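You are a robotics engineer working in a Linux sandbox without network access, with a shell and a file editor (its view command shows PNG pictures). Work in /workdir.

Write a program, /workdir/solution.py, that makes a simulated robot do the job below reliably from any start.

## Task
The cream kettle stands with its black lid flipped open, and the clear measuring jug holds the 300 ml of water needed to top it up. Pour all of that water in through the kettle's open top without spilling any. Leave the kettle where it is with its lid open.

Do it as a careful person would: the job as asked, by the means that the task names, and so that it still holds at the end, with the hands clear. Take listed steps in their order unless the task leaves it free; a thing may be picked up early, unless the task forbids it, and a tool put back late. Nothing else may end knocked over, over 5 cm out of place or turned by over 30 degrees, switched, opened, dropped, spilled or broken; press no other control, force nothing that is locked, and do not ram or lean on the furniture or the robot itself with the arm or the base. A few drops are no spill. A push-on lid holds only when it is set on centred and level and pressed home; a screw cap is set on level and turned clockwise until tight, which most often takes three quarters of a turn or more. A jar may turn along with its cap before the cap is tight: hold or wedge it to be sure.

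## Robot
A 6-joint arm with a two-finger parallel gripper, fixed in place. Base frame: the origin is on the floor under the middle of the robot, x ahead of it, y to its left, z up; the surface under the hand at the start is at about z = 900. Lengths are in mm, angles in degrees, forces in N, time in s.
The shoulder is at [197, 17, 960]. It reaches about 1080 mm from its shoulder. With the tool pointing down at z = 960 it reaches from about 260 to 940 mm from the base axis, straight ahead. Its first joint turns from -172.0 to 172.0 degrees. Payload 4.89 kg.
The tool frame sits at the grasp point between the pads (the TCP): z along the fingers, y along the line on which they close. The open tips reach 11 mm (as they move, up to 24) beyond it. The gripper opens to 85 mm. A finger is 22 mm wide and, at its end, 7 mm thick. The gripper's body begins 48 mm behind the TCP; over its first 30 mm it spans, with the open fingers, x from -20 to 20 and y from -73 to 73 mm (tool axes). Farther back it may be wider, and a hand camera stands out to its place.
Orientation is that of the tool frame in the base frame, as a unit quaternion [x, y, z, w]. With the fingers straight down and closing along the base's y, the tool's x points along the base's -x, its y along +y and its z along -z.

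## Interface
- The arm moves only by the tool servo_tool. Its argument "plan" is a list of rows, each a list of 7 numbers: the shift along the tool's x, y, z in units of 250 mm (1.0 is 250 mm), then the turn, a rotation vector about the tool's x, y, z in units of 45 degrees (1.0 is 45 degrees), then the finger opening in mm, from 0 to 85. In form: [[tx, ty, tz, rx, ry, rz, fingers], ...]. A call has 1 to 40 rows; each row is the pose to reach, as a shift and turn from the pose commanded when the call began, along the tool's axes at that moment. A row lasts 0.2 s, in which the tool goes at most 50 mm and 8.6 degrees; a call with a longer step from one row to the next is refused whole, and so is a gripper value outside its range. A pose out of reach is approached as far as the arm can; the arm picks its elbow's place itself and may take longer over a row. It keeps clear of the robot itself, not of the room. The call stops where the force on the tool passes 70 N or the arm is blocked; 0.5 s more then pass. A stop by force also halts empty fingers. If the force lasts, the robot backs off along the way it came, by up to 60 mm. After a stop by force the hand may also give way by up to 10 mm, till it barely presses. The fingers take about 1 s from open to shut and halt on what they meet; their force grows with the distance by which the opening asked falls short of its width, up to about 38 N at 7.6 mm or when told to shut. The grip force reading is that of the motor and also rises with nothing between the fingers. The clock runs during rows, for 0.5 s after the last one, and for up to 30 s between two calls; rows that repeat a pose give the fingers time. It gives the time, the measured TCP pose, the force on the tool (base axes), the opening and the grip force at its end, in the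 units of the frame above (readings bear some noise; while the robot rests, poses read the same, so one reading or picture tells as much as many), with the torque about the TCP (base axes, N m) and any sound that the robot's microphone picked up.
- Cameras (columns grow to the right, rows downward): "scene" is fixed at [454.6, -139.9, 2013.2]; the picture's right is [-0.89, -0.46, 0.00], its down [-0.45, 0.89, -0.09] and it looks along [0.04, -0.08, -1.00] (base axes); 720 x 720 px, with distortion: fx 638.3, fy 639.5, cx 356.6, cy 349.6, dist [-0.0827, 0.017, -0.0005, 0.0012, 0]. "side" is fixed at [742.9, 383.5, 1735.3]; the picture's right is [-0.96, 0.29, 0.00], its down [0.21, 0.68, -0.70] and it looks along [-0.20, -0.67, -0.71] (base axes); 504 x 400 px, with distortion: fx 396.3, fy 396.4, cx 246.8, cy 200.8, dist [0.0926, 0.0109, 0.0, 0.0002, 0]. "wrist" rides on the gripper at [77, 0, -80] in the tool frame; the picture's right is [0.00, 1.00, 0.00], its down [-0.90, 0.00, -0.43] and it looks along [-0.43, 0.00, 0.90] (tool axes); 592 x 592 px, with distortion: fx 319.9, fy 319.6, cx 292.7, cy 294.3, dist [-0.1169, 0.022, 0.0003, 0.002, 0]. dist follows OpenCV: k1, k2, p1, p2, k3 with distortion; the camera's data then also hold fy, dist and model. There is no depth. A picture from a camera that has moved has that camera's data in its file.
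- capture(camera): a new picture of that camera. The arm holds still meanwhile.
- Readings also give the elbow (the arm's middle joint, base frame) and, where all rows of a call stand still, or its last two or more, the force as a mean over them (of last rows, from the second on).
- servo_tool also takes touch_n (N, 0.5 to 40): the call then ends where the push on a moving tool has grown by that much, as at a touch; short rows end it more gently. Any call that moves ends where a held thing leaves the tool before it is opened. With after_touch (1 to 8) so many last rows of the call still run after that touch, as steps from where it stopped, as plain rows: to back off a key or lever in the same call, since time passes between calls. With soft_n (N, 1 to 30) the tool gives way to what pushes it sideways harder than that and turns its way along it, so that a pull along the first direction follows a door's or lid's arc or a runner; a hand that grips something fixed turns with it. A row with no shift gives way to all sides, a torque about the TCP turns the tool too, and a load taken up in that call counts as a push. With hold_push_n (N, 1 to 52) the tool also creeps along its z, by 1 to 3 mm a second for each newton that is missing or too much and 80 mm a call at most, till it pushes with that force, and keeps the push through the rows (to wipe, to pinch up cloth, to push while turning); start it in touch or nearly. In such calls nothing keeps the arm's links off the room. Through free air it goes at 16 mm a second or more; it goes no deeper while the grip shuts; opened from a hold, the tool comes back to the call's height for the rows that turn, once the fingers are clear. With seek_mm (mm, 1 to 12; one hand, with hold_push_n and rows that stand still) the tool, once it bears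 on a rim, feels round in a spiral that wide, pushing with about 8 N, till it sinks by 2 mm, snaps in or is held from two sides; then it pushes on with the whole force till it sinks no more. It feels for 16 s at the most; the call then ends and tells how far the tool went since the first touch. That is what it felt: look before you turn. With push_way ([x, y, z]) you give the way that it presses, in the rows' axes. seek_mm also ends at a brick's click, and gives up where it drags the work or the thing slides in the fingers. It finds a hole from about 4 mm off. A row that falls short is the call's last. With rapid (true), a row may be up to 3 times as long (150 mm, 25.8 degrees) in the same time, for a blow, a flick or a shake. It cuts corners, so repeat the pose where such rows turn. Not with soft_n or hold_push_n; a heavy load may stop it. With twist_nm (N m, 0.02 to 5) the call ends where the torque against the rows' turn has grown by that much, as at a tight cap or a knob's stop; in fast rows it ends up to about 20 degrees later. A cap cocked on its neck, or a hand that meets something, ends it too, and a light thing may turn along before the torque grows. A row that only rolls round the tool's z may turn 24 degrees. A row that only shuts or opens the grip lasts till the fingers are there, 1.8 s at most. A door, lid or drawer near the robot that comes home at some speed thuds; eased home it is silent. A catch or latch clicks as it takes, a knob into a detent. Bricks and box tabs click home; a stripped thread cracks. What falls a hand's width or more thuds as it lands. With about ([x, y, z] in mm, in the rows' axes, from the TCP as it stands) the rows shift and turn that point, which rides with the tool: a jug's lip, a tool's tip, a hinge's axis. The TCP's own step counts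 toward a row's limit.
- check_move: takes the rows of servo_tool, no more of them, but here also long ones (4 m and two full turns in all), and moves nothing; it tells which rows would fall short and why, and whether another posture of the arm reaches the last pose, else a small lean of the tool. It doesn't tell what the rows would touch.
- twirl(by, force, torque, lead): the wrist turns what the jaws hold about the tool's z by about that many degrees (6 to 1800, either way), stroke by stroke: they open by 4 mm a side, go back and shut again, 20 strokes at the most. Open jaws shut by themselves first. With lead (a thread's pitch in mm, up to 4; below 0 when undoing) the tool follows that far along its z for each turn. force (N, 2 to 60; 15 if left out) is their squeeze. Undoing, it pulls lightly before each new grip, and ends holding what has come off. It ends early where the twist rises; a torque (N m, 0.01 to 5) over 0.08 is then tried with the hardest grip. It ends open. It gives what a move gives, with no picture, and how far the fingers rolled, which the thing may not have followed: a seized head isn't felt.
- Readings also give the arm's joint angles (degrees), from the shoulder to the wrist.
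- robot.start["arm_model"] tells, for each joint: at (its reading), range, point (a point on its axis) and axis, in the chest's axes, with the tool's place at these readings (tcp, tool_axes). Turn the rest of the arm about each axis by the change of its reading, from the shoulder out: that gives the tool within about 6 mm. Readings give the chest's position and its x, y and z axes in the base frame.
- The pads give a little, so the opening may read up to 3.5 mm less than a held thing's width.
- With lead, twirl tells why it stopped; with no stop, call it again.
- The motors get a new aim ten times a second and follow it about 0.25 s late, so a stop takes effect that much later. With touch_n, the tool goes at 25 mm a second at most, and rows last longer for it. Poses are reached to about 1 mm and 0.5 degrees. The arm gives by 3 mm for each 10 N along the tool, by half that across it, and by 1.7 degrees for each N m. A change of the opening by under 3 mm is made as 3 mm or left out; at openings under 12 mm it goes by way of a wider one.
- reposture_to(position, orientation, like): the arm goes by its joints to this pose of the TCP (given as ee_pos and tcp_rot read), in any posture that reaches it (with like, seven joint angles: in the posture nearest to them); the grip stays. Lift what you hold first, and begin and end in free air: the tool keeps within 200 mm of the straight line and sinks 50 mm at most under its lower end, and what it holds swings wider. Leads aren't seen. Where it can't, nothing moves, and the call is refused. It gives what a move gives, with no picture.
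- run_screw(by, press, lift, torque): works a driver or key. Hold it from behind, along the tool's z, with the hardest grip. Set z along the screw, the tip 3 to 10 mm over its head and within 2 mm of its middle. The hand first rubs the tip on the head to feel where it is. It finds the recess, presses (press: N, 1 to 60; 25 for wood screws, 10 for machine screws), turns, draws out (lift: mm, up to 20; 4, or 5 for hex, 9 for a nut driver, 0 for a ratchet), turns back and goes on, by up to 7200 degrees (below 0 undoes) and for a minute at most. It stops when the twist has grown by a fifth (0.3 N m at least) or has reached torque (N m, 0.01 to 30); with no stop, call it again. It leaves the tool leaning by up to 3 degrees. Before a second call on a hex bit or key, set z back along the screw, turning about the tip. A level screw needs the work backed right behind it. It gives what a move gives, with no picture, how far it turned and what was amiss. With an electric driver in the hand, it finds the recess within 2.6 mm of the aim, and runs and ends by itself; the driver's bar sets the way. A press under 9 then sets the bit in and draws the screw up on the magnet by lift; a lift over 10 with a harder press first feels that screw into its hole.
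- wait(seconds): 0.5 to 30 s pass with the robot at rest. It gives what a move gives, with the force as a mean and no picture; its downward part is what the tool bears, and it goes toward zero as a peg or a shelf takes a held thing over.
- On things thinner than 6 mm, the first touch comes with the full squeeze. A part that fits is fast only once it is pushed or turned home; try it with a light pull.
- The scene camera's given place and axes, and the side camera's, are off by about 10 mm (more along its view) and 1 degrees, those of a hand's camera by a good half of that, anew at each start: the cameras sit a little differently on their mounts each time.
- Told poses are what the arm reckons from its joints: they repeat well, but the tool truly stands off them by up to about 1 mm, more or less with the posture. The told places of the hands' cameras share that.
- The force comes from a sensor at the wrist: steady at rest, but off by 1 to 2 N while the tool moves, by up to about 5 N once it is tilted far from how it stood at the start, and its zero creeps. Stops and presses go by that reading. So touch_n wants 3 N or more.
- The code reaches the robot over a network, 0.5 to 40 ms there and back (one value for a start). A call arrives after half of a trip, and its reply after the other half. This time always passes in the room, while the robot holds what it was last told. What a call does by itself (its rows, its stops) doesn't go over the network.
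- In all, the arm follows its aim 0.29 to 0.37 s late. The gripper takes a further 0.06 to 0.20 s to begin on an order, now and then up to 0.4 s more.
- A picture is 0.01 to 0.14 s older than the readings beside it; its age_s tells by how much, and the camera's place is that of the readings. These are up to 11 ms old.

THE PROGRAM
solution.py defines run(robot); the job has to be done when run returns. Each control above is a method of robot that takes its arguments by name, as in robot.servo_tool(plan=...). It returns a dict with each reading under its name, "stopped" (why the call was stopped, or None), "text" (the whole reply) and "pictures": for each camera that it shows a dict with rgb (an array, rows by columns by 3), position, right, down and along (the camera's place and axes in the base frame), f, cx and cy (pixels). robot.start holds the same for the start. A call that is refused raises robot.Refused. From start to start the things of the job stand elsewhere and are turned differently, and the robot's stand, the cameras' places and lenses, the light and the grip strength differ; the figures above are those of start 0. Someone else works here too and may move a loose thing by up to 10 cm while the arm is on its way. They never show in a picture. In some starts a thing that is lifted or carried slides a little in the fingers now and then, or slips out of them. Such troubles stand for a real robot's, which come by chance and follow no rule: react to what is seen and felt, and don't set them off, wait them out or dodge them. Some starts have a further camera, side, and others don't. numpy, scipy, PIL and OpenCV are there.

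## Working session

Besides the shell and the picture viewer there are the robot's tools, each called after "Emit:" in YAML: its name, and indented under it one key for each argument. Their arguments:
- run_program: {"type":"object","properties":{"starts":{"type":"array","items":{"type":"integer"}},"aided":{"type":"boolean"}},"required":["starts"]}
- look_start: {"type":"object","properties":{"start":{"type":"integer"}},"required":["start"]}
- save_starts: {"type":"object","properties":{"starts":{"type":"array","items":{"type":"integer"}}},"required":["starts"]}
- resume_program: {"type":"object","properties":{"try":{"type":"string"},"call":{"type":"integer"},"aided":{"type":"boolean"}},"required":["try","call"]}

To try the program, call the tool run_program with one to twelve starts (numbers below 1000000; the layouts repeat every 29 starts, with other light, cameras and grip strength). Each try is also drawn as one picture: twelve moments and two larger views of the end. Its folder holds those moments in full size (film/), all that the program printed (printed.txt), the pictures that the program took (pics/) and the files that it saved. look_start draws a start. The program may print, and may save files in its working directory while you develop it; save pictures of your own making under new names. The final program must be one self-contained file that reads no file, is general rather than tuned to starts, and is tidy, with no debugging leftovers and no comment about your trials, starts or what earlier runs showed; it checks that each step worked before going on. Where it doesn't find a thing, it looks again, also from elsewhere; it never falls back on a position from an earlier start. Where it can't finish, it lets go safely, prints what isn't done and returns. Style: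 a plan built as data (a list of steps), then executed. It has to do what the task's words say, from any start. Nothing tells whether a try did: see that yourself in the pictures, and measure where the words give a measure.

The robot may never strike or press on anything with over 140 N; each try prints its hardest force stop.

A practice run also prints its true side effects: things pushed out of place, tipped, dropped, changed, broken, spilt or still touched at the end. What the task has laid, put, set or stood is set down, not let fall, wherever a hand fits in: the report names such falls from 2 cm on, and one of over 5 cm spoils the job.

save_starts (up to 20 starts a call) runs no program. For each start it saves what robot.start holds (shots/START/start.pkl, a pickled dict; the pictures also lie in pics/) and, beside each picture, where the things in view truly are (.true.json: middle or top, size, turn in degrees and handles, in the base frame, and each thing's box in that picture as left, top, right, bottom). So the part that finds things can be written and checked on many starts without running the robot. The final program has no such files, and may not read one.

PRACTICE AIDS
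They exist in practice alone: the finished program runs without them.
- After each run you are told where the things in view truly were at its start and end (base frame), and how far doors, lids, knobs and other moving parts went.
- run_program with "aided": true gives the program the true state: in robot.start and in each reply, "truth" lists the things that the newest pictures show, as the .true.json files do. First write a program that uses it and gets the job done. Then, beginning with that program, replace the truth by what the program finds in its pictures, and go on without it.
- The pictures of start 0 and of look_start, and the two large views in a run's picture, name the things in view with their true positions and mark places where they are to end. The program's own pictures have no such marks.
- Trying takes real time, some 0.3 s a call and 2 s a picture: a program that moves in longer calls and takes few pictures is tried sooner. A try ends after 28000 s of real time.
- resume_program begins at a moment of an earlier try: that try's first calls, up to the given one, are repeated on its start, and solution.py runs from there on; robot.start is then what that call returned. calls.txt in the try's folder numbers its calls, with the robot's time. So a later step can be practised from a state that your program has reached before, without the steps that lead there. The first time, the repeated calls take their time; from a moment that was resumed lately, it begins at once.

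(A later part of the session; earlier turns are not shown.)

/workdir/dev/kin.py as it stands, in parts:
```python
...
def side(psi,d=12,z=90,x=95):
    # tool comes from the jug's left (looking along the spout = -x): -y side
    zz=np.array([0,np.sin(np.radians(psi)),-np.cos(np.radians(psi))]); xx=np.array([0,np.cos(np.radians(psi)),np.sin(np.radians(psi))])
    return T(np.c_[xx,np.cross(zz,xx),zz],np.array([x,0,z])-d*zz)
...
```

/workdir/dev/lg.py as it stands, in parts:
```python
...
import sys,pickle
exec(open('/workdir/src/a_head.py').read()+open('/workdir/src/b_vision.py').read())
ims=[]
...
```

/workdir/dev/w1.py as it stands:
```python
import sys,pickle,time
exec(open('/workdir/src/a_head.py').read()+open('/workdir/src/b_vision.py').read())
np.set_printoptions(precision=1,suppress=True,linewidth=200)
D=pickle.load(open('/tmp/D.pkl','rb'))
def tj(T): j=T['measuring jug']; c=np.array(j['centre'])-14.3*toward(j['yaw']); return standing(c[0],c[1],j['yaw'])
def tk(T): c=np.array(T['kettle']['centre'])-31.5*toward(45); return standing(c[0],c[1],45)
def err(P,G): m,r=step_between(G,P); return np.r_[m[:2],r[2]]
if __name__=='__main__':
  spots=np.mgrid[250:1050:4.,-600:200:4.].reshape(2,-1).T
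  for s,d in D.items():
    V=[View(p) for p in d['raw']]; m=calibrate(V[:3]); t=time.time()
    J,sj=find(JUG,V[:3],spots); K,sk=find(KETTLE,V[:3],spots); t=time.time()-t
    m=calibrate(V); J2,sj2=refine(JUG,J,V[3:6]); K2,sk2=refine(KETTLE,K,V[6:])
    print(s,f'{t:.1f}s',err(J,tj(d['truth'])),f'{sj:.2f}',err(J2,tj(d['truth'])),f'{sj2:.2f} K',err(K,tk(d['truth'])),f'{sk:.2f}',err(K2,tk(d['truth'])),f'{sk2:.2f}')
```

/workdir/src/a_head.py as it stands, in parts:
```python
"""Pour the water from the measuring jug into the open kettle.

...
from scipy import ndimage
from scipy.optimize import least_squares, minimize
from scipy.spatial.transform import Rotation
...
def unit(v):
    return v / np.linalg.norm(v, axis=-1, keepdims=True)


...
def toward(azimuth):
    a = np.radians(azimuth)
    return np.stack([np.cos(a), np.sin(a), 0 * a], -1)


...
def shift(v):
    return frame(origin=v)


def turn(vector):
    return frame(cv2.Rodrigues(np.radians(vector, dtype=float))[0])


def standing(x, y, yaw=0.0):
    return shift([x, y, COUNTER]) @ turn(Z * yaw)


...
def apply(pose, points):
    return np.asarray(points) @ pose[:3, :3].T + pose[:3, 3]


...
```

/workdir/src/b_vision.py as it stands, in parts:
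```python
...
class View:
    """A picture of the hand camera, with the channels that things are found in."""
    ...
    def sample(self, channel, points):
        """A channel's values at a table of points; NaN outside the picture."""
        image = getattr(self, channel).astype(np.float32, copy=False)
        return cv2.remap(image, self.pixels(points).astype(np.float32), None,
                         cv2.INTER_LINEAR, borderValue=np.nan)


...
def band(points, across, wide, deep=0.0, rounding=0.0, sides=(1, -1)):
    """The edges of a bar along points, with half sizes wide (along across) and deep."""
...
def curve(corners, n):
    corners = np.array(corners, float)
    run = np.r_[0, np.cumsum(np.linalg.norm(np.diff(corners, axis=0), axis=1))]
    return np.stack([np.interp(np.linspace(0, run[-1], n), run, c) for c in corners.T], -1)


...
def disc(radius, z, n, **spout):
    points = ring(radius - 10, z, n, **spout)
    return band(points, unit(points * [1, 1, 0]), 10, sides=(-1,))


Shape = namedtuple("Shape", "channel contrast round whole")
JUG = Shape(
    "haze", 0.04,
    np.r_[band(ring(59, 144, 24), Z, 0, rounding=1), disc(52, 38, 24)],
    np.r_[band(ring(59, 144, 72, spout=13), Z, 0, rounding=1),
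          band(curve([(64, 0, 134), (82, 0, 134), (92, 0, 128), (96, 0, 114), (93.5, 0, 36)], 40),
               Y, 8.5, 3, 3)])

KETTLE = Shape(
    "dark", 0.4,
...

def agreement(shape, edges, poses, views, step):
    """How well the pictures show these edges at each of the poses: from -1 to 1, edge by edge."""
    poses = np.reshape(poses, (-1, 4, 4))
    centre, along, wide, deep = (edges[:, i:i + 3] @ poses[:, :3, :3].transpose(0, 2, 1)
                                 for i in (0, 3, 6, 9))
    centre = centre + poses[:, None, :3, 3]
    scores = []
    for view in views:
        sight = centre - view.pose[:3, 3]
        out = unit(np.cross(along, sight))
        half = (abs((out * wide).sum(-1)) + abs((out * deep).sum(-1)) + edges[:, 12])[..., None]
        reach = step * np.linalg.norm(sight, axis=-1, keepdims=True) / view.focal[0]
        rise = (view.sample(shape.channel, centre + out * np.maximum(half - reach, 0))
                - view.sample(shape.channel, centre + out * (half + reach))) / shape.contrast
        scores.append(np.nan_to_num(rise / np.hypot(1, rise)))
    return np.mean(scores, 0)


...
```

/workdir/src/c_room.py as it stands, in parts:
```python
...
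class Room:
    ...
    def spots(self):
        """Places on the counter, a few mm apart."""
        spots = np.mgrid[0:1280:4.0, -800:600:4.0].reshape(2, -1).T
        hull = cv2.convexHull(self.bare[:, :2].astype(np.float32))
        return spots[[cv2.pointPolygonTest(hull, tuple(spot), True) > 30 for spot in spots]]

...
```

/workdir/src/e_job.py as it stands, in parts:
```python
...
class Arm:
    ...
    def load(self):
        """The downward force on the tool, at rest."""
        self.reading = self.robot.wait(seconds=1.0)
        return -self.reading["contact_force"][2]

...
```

View /tmp/a.png

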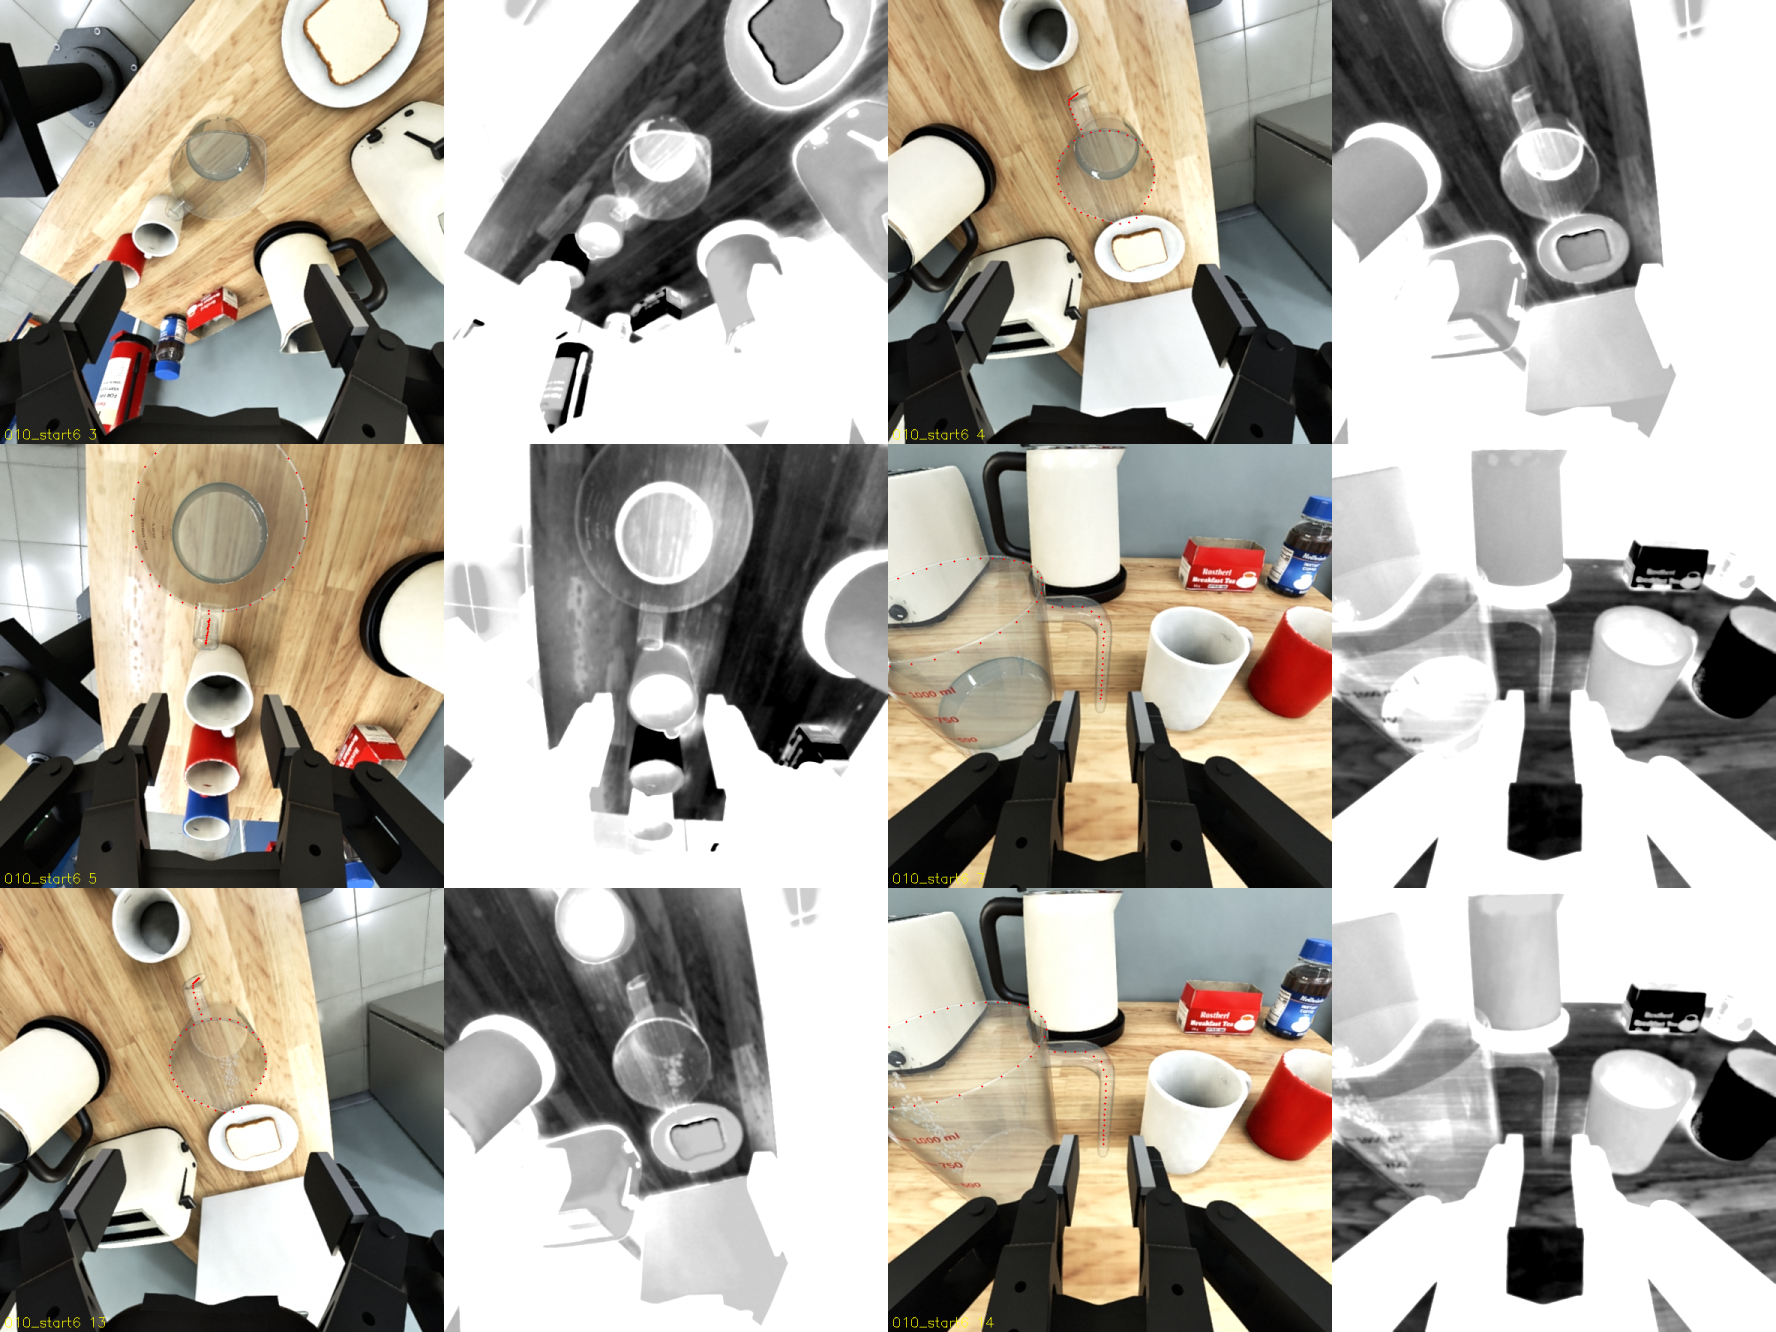

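```bash
cd /workdir/src; python - <<'E'
s=open('b_vision.py').read()
a=s.index('def agreement')
s=s[:a]+'''def agreement(shape, edges, poses, views, probe):
    """How well the pictures show the edges at each pose, from -1 to 1, probing so many mm either side."""
    poses = np.reshape(poses, (-1, 4, 4))
    if len(poses) > 500:
        return np.concatenate([agreement(shape, edges, poses[i:i + 500], views, probe)
                               for i in range(0, len(poses), 500)])
    centre, along, wide, deep = (edges[:, i:i + 3] @ poses[:, :3, :3].transpose(0, 2, 1)
                                 for i in (0, 3, 6, 9))
    centre = centre + poses[:, None, :3, 3]
    scores = []
    for view in views:
        sight = centre - view.pose[:3, 3]
        distance = np.linalg.norm(sight, axis=-1, keepdims=True)
        normal = np.cross(along, sight / distance)
        out = unit(normal)
        half = (abs((out * wide).sum(-1)) + abs((out * deep).sum(-1)) + edges[:, 12])[..., None]
        reach = np.maximum(probe, 1.5 * distance / view.focal[0])
        rise = (view.sample(shape.channel, centre + out * np.maximum(half - reach, 0))
                - view.sample(shape.channel, centre + out * (half + reach))) / shape.contrast
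        scores.append(np.nan_to_num(rise / np.hypot(1, rise)) * (normal * out).sum(-1))
    return np.mean(scores, (0, 2))


def search(shape, pose, views, spacing, offsets, turns):
    """The best standing pose on a grid round the given one, and its score."""
    offsets = spacing * np.arange(-offsets, offsets + 1)
    poses = np.repeat([pose @ turn(Z * angle) for angle in turns], len(offsets) ** 2, 0)
    poses[:, :2, 3] += np.tile(list(itertools.product(offsets, offsets)), (len(turns), 1))
    scores = agreement(shape, shape.whole, poses, views, max(spacing, 1.2))
    return poses[scores.argmax()], scores.max()


def refine(shape, pose, views):
    pose, _ = search(shape, pose, views, 3.0, 5, np.arange(-15, 16, 3))
    pose, _ = search(shape, pose, views, 1.0, 3, np.arange(-7, 8))
    return search(shape, pose, views, 0.4, 2, np.arange(-1, 1.1, 0.5))


def find(shape, views, spots):
    """The best standing pose at any of the spots, and its score."""
    poses = np.tile(standing(0, 0), (len(spots), 1, 1))
    poses[:, :2, 3] = spots
    scores, fits = agreement(shape, shape.round, poses, views, 4), []
    for _ in range(4):
        best = scores.argmax()
        scores[np.linalg.norm(spots - spots[best], axis=1) < 20] = -1
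        fits.append(search(shape, poses[best], views, 3.0, 2, np.arange(0, 360, 6)))
    return refine(shape, max(fits, key=lambda fit: fit[1])[0], views)


def holds_water(jug, views):
    """Whether a water surface shows in the jug, at any level."""
    levels = [shift(Z * z) @ jug for z in range(8, 70, 3)]
    return agreement(WATER, WATER.whole, levels, views, 2.5).max()


'''
s=s.replace('''KETTLE = Shape(''','''WATER = Shape("haze", 0.15, None, disc(51, 0, 48))

KETTLE = Shape(''')
open('b_vision.py','w').write(s)
s=open('a_head.py').read().replace(', minimize','')
open('a_head.py','w').write(s)
E
cd ../dev; cat > w7.py <<'E'
exec(open('w1.py').read().split("if __name__")[0])
import glob
rng=np.random.default_rng(0)
for r in sys.argv[1:]:
    L=pickle.load(open(f'../runs/{r}/log.pkl','rb'))
    for i,l in enumerate(L):
        for ch,p0,p,s,cam in l.get('fits',[])[:1]:
            if ch!='haze': continue
            v=View(l['pic']); m=np.linalg.inv(v.told)@cam; V=[View(x['pic'],m) for x in (L[i-1:i+1] if l['step'][:4]=='find' else [l])]
            G=tj(l['truth']); out=[]; t=time.time()
            for k in range(3):
                P,sc=refine(JUG,G@shift([*rng.uniform(-8,8,2),0])@turn(Z*rng.uniform(-8,8)),V); out.append(f'{err(P,G)} {sc:.2f}')
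            far=[refine(JUG,G@shift(toward(rng.uniform(0,360))*d),V)[1] for d in (35,60,100)]
            print(i,l['step'][:6],*out,'far',np.round(far,2).tolist(),f'water {holds_water(P,V):.2f} {(time.time()-t)/6:.2f}s')
E
python w7.py 010_start6 010_start1; python w1.py
```

```text
4 find t [-0.6 -0.9 -0.3] 0.33 [-0.4 -0.9 -0.4] 0.33 [-0.7 -1.  -0.3] 0.33 far [0.09, 0.09, 0.1] water 0.69 0.25s
5 swivel [-0.8 -1.5  0.7] 0.49 [-0.5 -1.7  0.7] 0.50 [-0.7 -1.5  0.5] 0.50 far [0.14, 0.07, 0.09] water 0.94 0.13s
6 swivel [-0.6 -1.5  0.5] 0.50 [-0.4 -1.3  0.4] 0.50 [-0.5 -1.2  0.2] 0.50 far [0.12, 0.08, 0.08] water 0.94 0.15s
7 take t [-0.6  1.1  0.9] 0.30 [-0.4  0.8  1.1] 0.30 [-0.3  0.5  2.8] 0.30 far [0.09, 0.23, 0.13] water 0.45 0.15s
13 find t [ 0.2 -0.5 -0.4] 0.40 [ 0.3 -0.3 -0.6] 0.40 [ 0.3 -0.7 -0.3] 0.40 far [0.1, 0.06, 0.13] water 0.18 0.29s
14 take t [-0.2 -1.4  1. ] 0.32 [-0.2 -1.   0.8] 0.32 [-0.3 -1.3  0.8] 0.32 far [0.12, 0.11, 0.14] water 0.14 0.15s
20 find t [-0.1 -1.2 -0.5] 0.36 [-0.1 -1.2 -0.6] 0.36 [ 0.1 -1.2 -0.4] 0.36 far [0.08, 0.08, 0.1] water 0.17 0.26s
21 take t [ 0.   3.5 -0.6] 0.30 [-0.2  2.9 -0.3] 0.30 [-0.2  1.3  2.2] 0.30 far [0.11, 0.14, 0.09] water 0.14 0.15s
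27 find t [-1.  -0.6 -0.8] 0.30 [-0.8 -0.7 -0.8] 0.30 [-1.  -0.7 -0.7] 0.30 far [0.08, 0.09, 0.11] water 0.18 0.27s
28 take t [-0.2  1.   2.8] 0.30 [-0.4  0.8  1.3] 0.31 [-0.7  0.7  1.4] 0.31 far [0.11, 0.18, 0.16] water 0.16 0.15s
31 set th [0.3 1.2 9. ] 0.26 [0.2 1.6 8.9] 0.26 [-0.5  0.2  1. ] 0.27 far [0.22, 0.09, 0.1] water 0.20 0.15s
4 find t [-1.1 -0.3  0.6] 0.42 [-1.1 -0.5  0.5] 0.42 [-1.3 -0.3  0.3] 0.42 far [0.09, 0.08, 0.04] water 0.62 0.24s
5 swivel [-1.3 -1.2  0.7] 0.26 [-1.6 -1.2  0.8] 0.26 [-1.5 -1.2  0.8] 0.26 far [0.16, 0.07, 0.09] water 0.63 0.13s
6 swivel [-2.1 -0.6 -0.2] 0.22 [-9.9 -9.4  5.9] 0.19 [-2.  -0.8 -0.1] 0.22 far [0.15, 0.11, 0.1] water 0.66 0.14s
7 take t [-1.6  1.3  0.5] 0.35 [-1.1  1.4  0.9] 0.35 [-1.3  1.5  0.7] 0.35 far [0.1, 0.15, 0.12] water 0.51 0.14s
10 set th [-1.   0.4  2.8] 0.34 [-1.   0.9  2.7] 0.34 [-1.2  0.6  1. ] 0.34 far [0.12, 0.18, 0.09] water 0.18 0.15s
11 swivel [-2.   1.1 -0.8] 0.29 [-1.9  1.2 -0.6] 0.29 [-1.7  1.1 -0.9] 0.29 far [0.11, 0.17, 0.14] water 0.26 0.15s
12 swivel [-2.1 -0.6 -1.1] 0.30 [-1.8 -0.5 -1.1] 0.30 [-1.9 -0.4 -1. ] 0.30 far [0.15, 0.07, 0.16] water 0.29 0.15s
0 5.1s [ 0.5 -1.9  1. ] 0.23 [-0.3 -2.5  1. ] 0.37 K [-2.  -1.  -0.5] 0.53 [-0.9 -0.7 -1. ] 0.53
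11 4.8s [-0.9 -0.6 -1. ] 0.32 [-0.5 -0.8 -0. ] 0.41 K [-1.6  1.4 -1. ] 0.55 [-1.9  2.5 -1.5] 0.55
13 4.7s [-1.8  1.1  1. ] 0.29 [-3.8  1.1 -0.5] 0.34 K [ 1.1  4.9 -0.5] 0.50 [ 0.7  6.5 -2. ] 0.52
15 4.8s [-2.6  0.1 -0.5] 0.33 [-1.9  1.  -0.5] 0.39 K [ 0.4  0.6 -1. ] 0.54 [ 1.1 -0.1 -0.5] 0.55
2 4.9s [ 0.5  2.8 -1. ] 0.19 [-0.9  2.2 -1. ] 0.38 K [-0.3  0.7  0. ] 0.43 [ 0.7  0.3 -1. ] 0.55
20 4.8s [-1.2  1.6 -1. ] 0.23 [-1.4  0.2  0.5] 0.35 K [-2.7  2.5 -1. ] 0.41 [-1.7  1.6 -1. ] 0.53
22 5.1s [ 2.6  1.8 -2. ] 0.26 [ 0.9 -0.7  0.5] 0.34 K [-0.7  3.1 -1. ] 0.54 [-0.3  1.3 -0.5] 0.49
25 4.9s [-3.7 -0.9  1. ] 0.24 [-3.   1.4  0. ] 0.38 K [-0.7  4.  -1. ] 0.39 [ 0.4  2.8 -1. ] 0.55
26 5.1s [ 0.3  0.  -1. ] 0.25 [ 0.2  1.4 -1. ] 0.36 K [-0.6  1.  -0.5] 0.48 [-0.6 -0.4 -0.5] 0.53
27 4.9s [-1.1  3.2 -1. ] 0.26 [-2.3  0.9  0.5] 0.34 K [-2.7  1.1 -1. ] 0.53 [-1.2  1.8 -2. ] 0.53
5 5.0s [-0.5 -2.4 -3. ] 0.23 [-1.2  0.8 -0.5] 0.32 K [0.1 3.1 0. ] 0.42 [ 0.8  2.4 -1. ] 0.53
6 4.9s [ 0.  -0.4  0. ] 0.32 [-0.7 -1.1  0.5] 0.34 K [-2.   3.8 -1.5] 0.48 [-2.   3.  -1.5] 0.50
```

```bash
cd /workdir/dev; cat > w8.py <<'E'
import sys,pickle,time,glob
src=open('/workdir/src/a_head.py').read()+open('/workdir/src/b_vision.py').read()
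variants={
 'base':[],
 'bump4':[('rise / np.hypot(1, rise)','rise / np.hypot(1, rise) / (1 + (rise / 5) ** 4)')],
 'bump3':[('rise / np.hypot(1, rise)','rise / np.hypot(1, rise) / (1 + (rise / 4) ** 2)')],
 'c.025':[('rise / np.hypot(1, rise)','rise / np.hypot(1, rise) / (1 + (rise / 8) ** 4)'),('"haze", 0.04','"haze", 0.025')],
 'body':[('rise / np.hypot(1, rise)','rise / np.hypot(1, rise) / (1 + (rise / 5) ** 4)'),('Y, 8.5, 3, 3)])','Y, 8.5, 3, 3), band(curve([(0,0,10),(0,0,120)],14),Y,0,rounding=np.linspace(51.5,58,14))])')],
 'rim1.5':[('rise / np.hypot(1, rise)','rise / np.hypot(1, rise) / (1 + (rise / 5) ** 4)'),('Y, 8.5, 3, 3)])','Y, 8, 2.5, 3)])')],
}
logs={r:pickle.load(open(f'../runs/{r}/log.pkl','rb')) for r in sys.argv[1:]}
for name,reps in variants.items():
    s=src
    for a,b in reps: assert a in s; s=s.replace(a,b)
    exec(s); np.set_printoptions(precision=2,suppress=True,linewidth=200)
    rng=np.random.default_rng(0); res={}
    for r,L in logs.items():
        for i,l in enumerate(L):
            for ch,p0,p,sc,cam in l.get('fits',[])[:1]:
                if ch!='haze': continue
                v=View(l['pic']); m=np.linalg.inv(v.told)@cam; kind='find' if l['step'][:4]=='find' else 'top' if l['tool'][2,2]<-.9 else 'side'
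                V=[View(x['pic'],m) for x in (L[i-1:i+1] if kind=='find' else [l])]
                j=l['truth']['measuring jug']; c=np.array(j['centre'])-14.3*toward(j['yaw']); G=standing(c[0],c[1],j['yaw'])
                P,sc=refine(JUG,G@shift([*rng.uniform(-5,5,2),0]),V); e=apply(np.linalg.inv(G)@P,[95,0,0])-[95,0,0]
                far=max(search(JUG,G@shift(toward(rng.uniform(0,360))*d),V,1.5,3,[-3,0,3])[1] for d in (15,25,35,50,70,100))
                res.setdefault(kind,[]).append([e[0],e[1],sc,far])
    print(name)
    for k,v in res.items(): v=np.array(v); print('  ',k,len(v),'handle err mean',v[:,:2].mean(0),'max',abs(v[:,:2]).max(0),'score min/mean',v[:,2].min().round(2),v[:,2].mean().round(2),'far max/mean',v[:,3].max().round(2),v[:,3].mean().round(2))
E
python w8.py 010_start6 010_start1
```

```text
base
   find 5 handle err mean [-0.46 -1.07] max [0.93 2.03] score min/mean 0.3 0.36 far max/mean 0.1 0.08
   top 6 handle err mean [-2.76 -0.73] max [9.94 2.04] score min/mean 0.19 0.34 far max/mean 0.18 0.13
   side 7 handle err mean [-0.73  4.73] max [ 1.57 16.35] score min/mean 0.26 0.31 far max/mean 0.25 0.14
bump4
   find 5 handle err mean [-0.64 -1.07] max [1.18 2.03] score min/mean 0.26 0.32 far max/mean 0.1 0.07
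   top 6 handle err mean [-1.46 -1.04] max [2.18 3.01] score min/mean 0.21 0.3 far max/mean 0.15 0.12
   side 7 handle err mean [-0.29  1.85] max [1.27 5.47] score min/mean 0.27 0.29 far max/mean 0.17 0.1
bump3
   find 5 handle err mean [-0.64 -1.56] max [1.31 2.31] score min/mean 0.21 0.27 far max/mean 0.09 0.06
   top 6 handle err mean [-1.25 -1.01] max [1.66 3.01] score min/mean 0.18 0.26 far max/mean 0.13 0.1
   side 7 handle err mean [-0.19  2.95] max [0.96 5.89] score min/mean 0.22 0.24 far max/mean 0.14 0.09
c.025
   find 5 handle err mean [-0.64 -1.23] max [1.31 2.31] score min/mean 0.29 0.35 far max/mean 0.12 0.09
   top 6 handle err mean [-1.59 -1.34] max [2.83 3.01] score min/mean 0.22 0.34 far max/mean 0.17 0.14
   side 7 handle err mean [-0.21  2.62] max [1.33 6.81] score min/mean 0.3 0.33 far max/mean 0.19 0.12
body
   find 5 handle err mean [-0.64 -1.02] max [1.18 2.03] score min/mean 0.24 0.29 far max/mean 0.09 0.07
   top 6 handle err mean [-1.32 -1.14] max [2.18 2.76] score min/mean 0.21 0.29 far max/mean 0.13 0.11
   side 7 handle err mean [-0.33  3.05] max [1.19 5.89] score min/mean 0.28 0.3 far max/mean 0.19 0.1
rim1.5
   find 5 handle err mean [-0.64 -1.4 ] max [1.18 2.59] score min/mean 0.27 0.33 far max/mean 0.1 0.07
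   top 6 handle err mean [-1.64 -1.07] max [2.61 3.01] score min/mean 0.2 0.3 far max/mean 0.15 0.12
   side 7 handle err mean [-0.43  2.22] max [1.27 4.88] score min/mean 0.27 0.29 far max/mean 0.17 0.11
```

```bash
cd /workdir && cat build.sh && cat src/a_head.py src/b_vision.py
```

```text
cd /workdir/src
cat a_head.py b_vision.py c_room.py d_plan.py e_job.py > ../solution.py
[ "$1" = dev ] && cat z_hooks.py >> ../solution.py
python -m py_compile ../solution.py; wc -l ../solution.py
"""Pour the water from the measuring jug into the open kettle.

The hand camera finds the counter, the kettle and the jug. The jug is taken by
its handle from the side, so that pouring is a roll of the wrist. Where the
handle cannot be reached like that, the jug is first swivelled on the counter,
and swivelled back when it is empty.

Lengths are in mm, angles in degrees, forces in N. Poses are 4 x 4 matrices.
The frames of jug and kettle stand on the counter, with x toward the handle.
"""
import itertools
from collections import namedtuple

import cv2
import numpy as np
from scipy import ndimage
from scipy.optimize import least_squares
from scipy.spatial.transform import Rotation

COUNTER = 900.0
X, Y, Z = np.eye(3)


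class Setback(Exception):
    """A step didn't work."""


class Unseen(Setback):
    """The pictures so far don't show what is looked for."""


# ---------------------------------------------------------------- geometry

def unit(v):
    return v / np.linalg.norm(v, axis=-1, keepdims=True)


def wrap(angle):
    return (angle + 180) % 360 - 180


def toward(azimuth):
    a = np.radians(azimuth)
    return np.stack([np.cos(a), np.sin(a), 0 * a], -1)


def azimuth_of(v):
    return np.degrees(np.arctan2(v[1], v[0]))


def frame(axes=np.eye(3), origin=(0, 0, 0)):
    pose = np.eye(4)
    pose[:3, :3], pose[:3, 3] = axes, origin
    return pose


def shift(v):
    return frame(origin=v)


def turn(vector):
    return frame(cv2.Rodrigues(np.radians(vector, dtype=float))[0])


def standing(x, y, yaw=0.0):
    return shift([x, y, COUNTER]) @ turn(Z * yaw)


def yaw_of(pose):
    return azimuth_of(pose[:3, 0])


def apply(pose, points):
    return np.asarray(points) @ pose[:3, :3].T + pose[:3, 3]


def step_between(a, b):
    """Shift and rotation vector from pose a to pose b, in the axes of a."""
    d = np.linalg.inv(a) @ b
    return d[:3, 3], Rotation.from_matrix(d[:3, :3]).as_rotvec(degrees=True)


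def gap(a, b):
    """Distance and angle between two poses."""
    return np.linalg.norm(step_between(a, b), axis=1)


def easing(steps):
    """Shares of a way that speed up and slow down, none larger than one of so many even steps."""
    n = int(np.pi / 2 * steps) + 1
    return (1 - np.cos(np.pi * np.arange(1, n + 1) / n)) / 2


def glide(a, b, mm, degrees):
    """Poses along the straight way from a to b, in steps no larger than given."""
    move, spin = step_between(a, b)
    size = max(np.linalg.norm(move) / mm, np.linalg.norm(spin) / degrees)
    return [a @ shift(move * s) @ turn(spin * s) for s in easing(size)]


# ------------------------------------------------------------------ vision

class View:
    """A picture of the hand camera, with the channels that things are found in."""

    def __init__(self, picture, mount=np.eye(4)):
        left, _, right = np.linalg.svd([picture["right"], picture["down"], picture["along"]])
        self.told = frame((left @ right).T, picture["position"])
        self.pose = self.told @ mount
        self.focal = np.array([picture["f"], picture.get("fy", picture["f"])])
        self.centre = np.array([picture["cx"], picture["cy"]])
        self.dist = np.array(picture.get("dist", np.zeros(5)), float)
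        self.grey = cv2.cvtColor(picture["rgb"], cv2.COLOR_RGB2GRAY)
        r, g, b = cv2.split(cv2.GaussianBlur(picture["rgb"].astype(np.float32), (0, 0), 0.9) + 10)
        # Wood grain cancels out of the haze, while clear plastic and water raise it.
        self.haze = np.log(b / r) - 0.6 * np.log(g)
        self.dark = -np.log(np.maximum(np.maximum(r, g), b) + 20)
        self.wood = (r > 1.4 * b) & (g > b) & (g > 0.62 * r) & (g > 100)
        if self.wood.any():
            hue = np.log(r / g) - 0.4 * np.log(r / b)
            haze, hue = (c - np.median(c[self.wood]) for c in (self.haze, hue))
            self.wood = ndimage.binary_opening((haze < 0.11) & (haze > -0.2) & (abs(hue) < 0.08),
                                               iterations=2)

    def pixels(self, points):
        p = apply(np.linalg.inv(self.pose), points)
        x, y = (p[..., i] / np.maximum(p[..., 2], 1) for i in (0, 1))
        k1, k2, p1, p2, k3 = self.dist
        rr = np.minimum(x * x + y * y, 4)
        s = 1 + rr * (k1 + rr * (k2 + rr * k3))
        bent = [x * s + 2 * p1 * x * y + p2 * (rr + 2 * x * x),
                y * s + 2 * p2 * x * y + p1 * (rr + 2 * y * y)]
        return np.where(rr[..., None] < 4, np.stack(bent, -1) * self.focal + self.centre, -9)

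    def on_level(self, pixels, z):
        lens = np.c_[np.r_[np.diag(self.focal), [[0, 0]]], [*self.centre, 1]]
        flat = cv2.undistortPoints(pixels[:, None].astype(float), lens, self.dist)[:, 0]
        rays = np.c_[flat, np.ones(len(flat))] @ self.pose[:3, :3].T
        return self.pose[:3, 3] + rays * (z - self.pose[2, 3]) / rays[:, 2:]

    def sample(self, channel, points):
        """A channel's values at a table of points; NaN outside the picture."""
        image = getattr(self, channel).astype(np.float32, copy=False)
        return cv2.remap(image, self.pixels(points).astype(np.float32), None,
                         cv2.INTER_LINEAR, borderValue=np.nan)


def calibrate(views):
    """The camera's offset from its told place: with it, the counter's grain agrees in all views."""
    sift = cv2.SIFT_create(3000, contrastThreshold=0.015, enable_precise_upscale=True)
    features = [(view, *sift.detectAndCompute(view.grey, None)) for view in views]
    pairs = []
    for (a, keys_a, marks_a), (b, keys_b, marks_b) in itertools.combinations(features, 2):
        if min(len(keys_a), len(keys_b)) < 2:
            continue
        found = np.array([keys_a[m.queryIdx].pt + keys_b[m.trainIdx].pt
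                          for m, rival in cv2.BFMatcher().knnMatch(marks_a, marks_b, k=2)
                          if m.distance < 0.75 * rival.distance])
        if len(found) > 8:
            apart = a.on_level(found[:, :2], COUNTER) - b.on_level(found[:, 2:], COUNTER)
            found = found[np.linalg.norm(apart, axis=1) < 25]
        if len(found) > 8:
            pairs.append((a, b, found))
    if not pairs:
        raise Unseen("the pictures show too little of the counter")

    def errors(x):
        for view in views:
            view.pose = view.told @ shift(x[:3]) @ turn(x[3:6])
        return np.concatenate([b.pixels(a.on_level(found[:, :2], COUNTER + x[6])) - found[:, 2:]
                               for a, b, found in pairs])

    x, spread = np.zeros(7), np.array([6, 6, 8, 0.5, 0.5, 0.5, 1])
    for scale in (8, 3, 1.5, 1, 1):
        weight = 1 / np.sqrt(1 + (errors(x) ** 2).sum(1, keepdims=True) / scale ** 2)
        x = least_squares(lambda x: np.r_[(errors(x) * weight).ravel(), x / spread], x).x
    if np.sum(np.linalg.norm(errors(x), axis=1) < 1.5) < 60:
        raise Unseen("the pictures of the counter don't agree")
    return shift(x[:3]) @ turn(x[3:6])


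def band(points, across, wide, deep=0.0, rounding=0.0, sides=(1, -1)):
    """The edges of a bar along points, with half sizes wide (along across) and deep."""
    along = unit(np.gradient(points, axis=0))
    across = np.broadcast_to(across, points.shape)
    rounding = np.broadcast_to(rounding, len(points))
    return np.concatenate([np.c_[points, side * along, wide * across,
                                 deep * np.cross(along, across), rounding] for side in sides])


def curve(corners, n):
    corners = np.array(corners, float)
    run = np.r_[0, np.cumsum(np.linalg.norm(np.diff(corners, axis=0), axis=1))]
    return np.stack([np.interp(np.linspace(0, run[-1], n), run, c) for c in corners.T], -1)


def ring(radius, z, n, spout=0.0, spread=40.0):
    angles = np.linspace(0, 360, n, endpoint=False)
    bulge = spout * np.cos(np.pi / 2 * np.minimum(abs(angles - 180) / spread, 1)) ** 2
    return toward(angles) * (radius + bulge)[:, None] + Z * z


def disc(radius, z, n, **spout):
    points = ring(radius - 10, z, n, **spout)
    return band(points, unit(points * [1, 1, 0]), 10, sides=(-1,))


Shape = namedtuple("Shape", "channel contrast round whole")

JUG = Shape(
    "haze", 0.04,
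    np.r_[band(ring(59, 144, 24), Z, 0, rounding=1), disc(52, 38, 24)],
    np.r_[band(ring(59, 144, 72, spout=13), Z, 0, rounding=1),
          band(curve([(64, 0, 134), (82, 0, 134), (92, 0, 128), (96, 0, 114), (93.5, 0, 36)], 40),
               Y, 8.5, 3, 3)])

WATER = Shape("haze", 0.15, None, disc(51, 0, 48))

KETTLE = Shape(
    "dark", 0.4,
    np.r_[disc(56, 212, 32), disc(89, 8, 16)],
    np.r_[disc(56, 212, 72, spout=17, spread=34), disc(89, 8, 24),
          band(curve([(70, 0, 196), (105, 0, 197), (122, 0, 180), (127, 0, 80), (115, 0, 58)], 20),
               Y, 0, rounding=11)])


def agreement(shape, edges, poses, views, probe):
    """How well the pictures show the edges at each pose, from -1 to 1, probing so many mm either side."""
    poses = np.reshape(poses, (-1, 4, 4))
    if len(poses) > 500:
        return np.concatenate([agreement(shape, edges, poses[i:i + 500], views, probe)
                               for i in range(0, len(poses), 500)])
    centre, along, wide, deep = (edges[:, i:i + 3] @ poses[:, :3, :3].transpose(0, 2, 1)
                                 for i in (0, 3, 6, 9))
    centre = centre + poses[:, None, :3, 3]
    scores = []
    for view in views:
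        sight = centre - view.pose[:3, 3]
        distance = np.linalg.norm(sight, axis=-1, keepdims=True)
        normal = np.cross(along, sight / distance)
        out = unit(normal)
        half = (abs((out * wide).sum(-1)) + abs((out * deep).sum(-1)) + edges[:, 12])[..., None]
        reach = np.maximum(probe, 1.5 * distance / view.focal[0])
        rise = (view.sample(shape.channel, centre + out * np.maximum(half - reach, 0))
                - view.sample(shape.channel, centre + out * (half + reach))) / shape.contrast
        scores.append(np.nan_to_num(rise / np.hypot(1, rise)) * (normal * out).sum(-1))
    return np.mean(scores, (0, 2))


def search(shape, pose, views, spacing, offsets, turns):
    """The best standing pose on a grid round the given one, and its score."""
    offsets = spacing * np.arange(-offsets, offsets + 1)
    poses = np.repeat([pose @ turn(Z * angle) for angle in turns], len(offsets) ** 2, 0)
    poses[:, :2, 3] += np.tile(list(itertools.product(offsets, offsets)), (len(turns), 1))
    scores = agreement(shape, shape.whole, poses, views, max(spacing, 1.2))
    return poses[scores.argmax()], scores.max()


def refine(shape, pose, views):
    pose, _ = search(shape, pose, views, 3.0, 5, np.arange(-15, 16, 3))
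    pose, _ = search(shape, pose, views, 1.0, 3, np.arange(-7, 8))
    return search(shape, pose, views, 0.4, 2, np.arange(-1, 1.1, 0.5))


def find(shape, views, spots):
    """The best standing pose at any of the spots, and its score."""
    poses = np.tile(standing(0, 0), (len(spots), 1, 1))
    poses[:, :2, 3] = spots
    scores, fits = agreement(shape, shape.round, poses, views, 4), []
    for _ in range(4):
        best = scores.argmax()
        scores[np.linalg.norm(spots - spots[best], axis=1) < 20] = -1
        fits.append(search(shape, poses[best], views, 3.0, 2, np.arange(0, 360, 6)))
    return refine(shape, max(fits, key=lambda fit: fit[1])[0], views)


def holds_water(jug, views):
    """Whether a water surface shows in the jug, at any level."""
    levels = [shift(Z * z) @ jug for z in range(8, 70, 3)]
    return agreement(WATER, WATER.whole, levels, views, 2.5).max()
```

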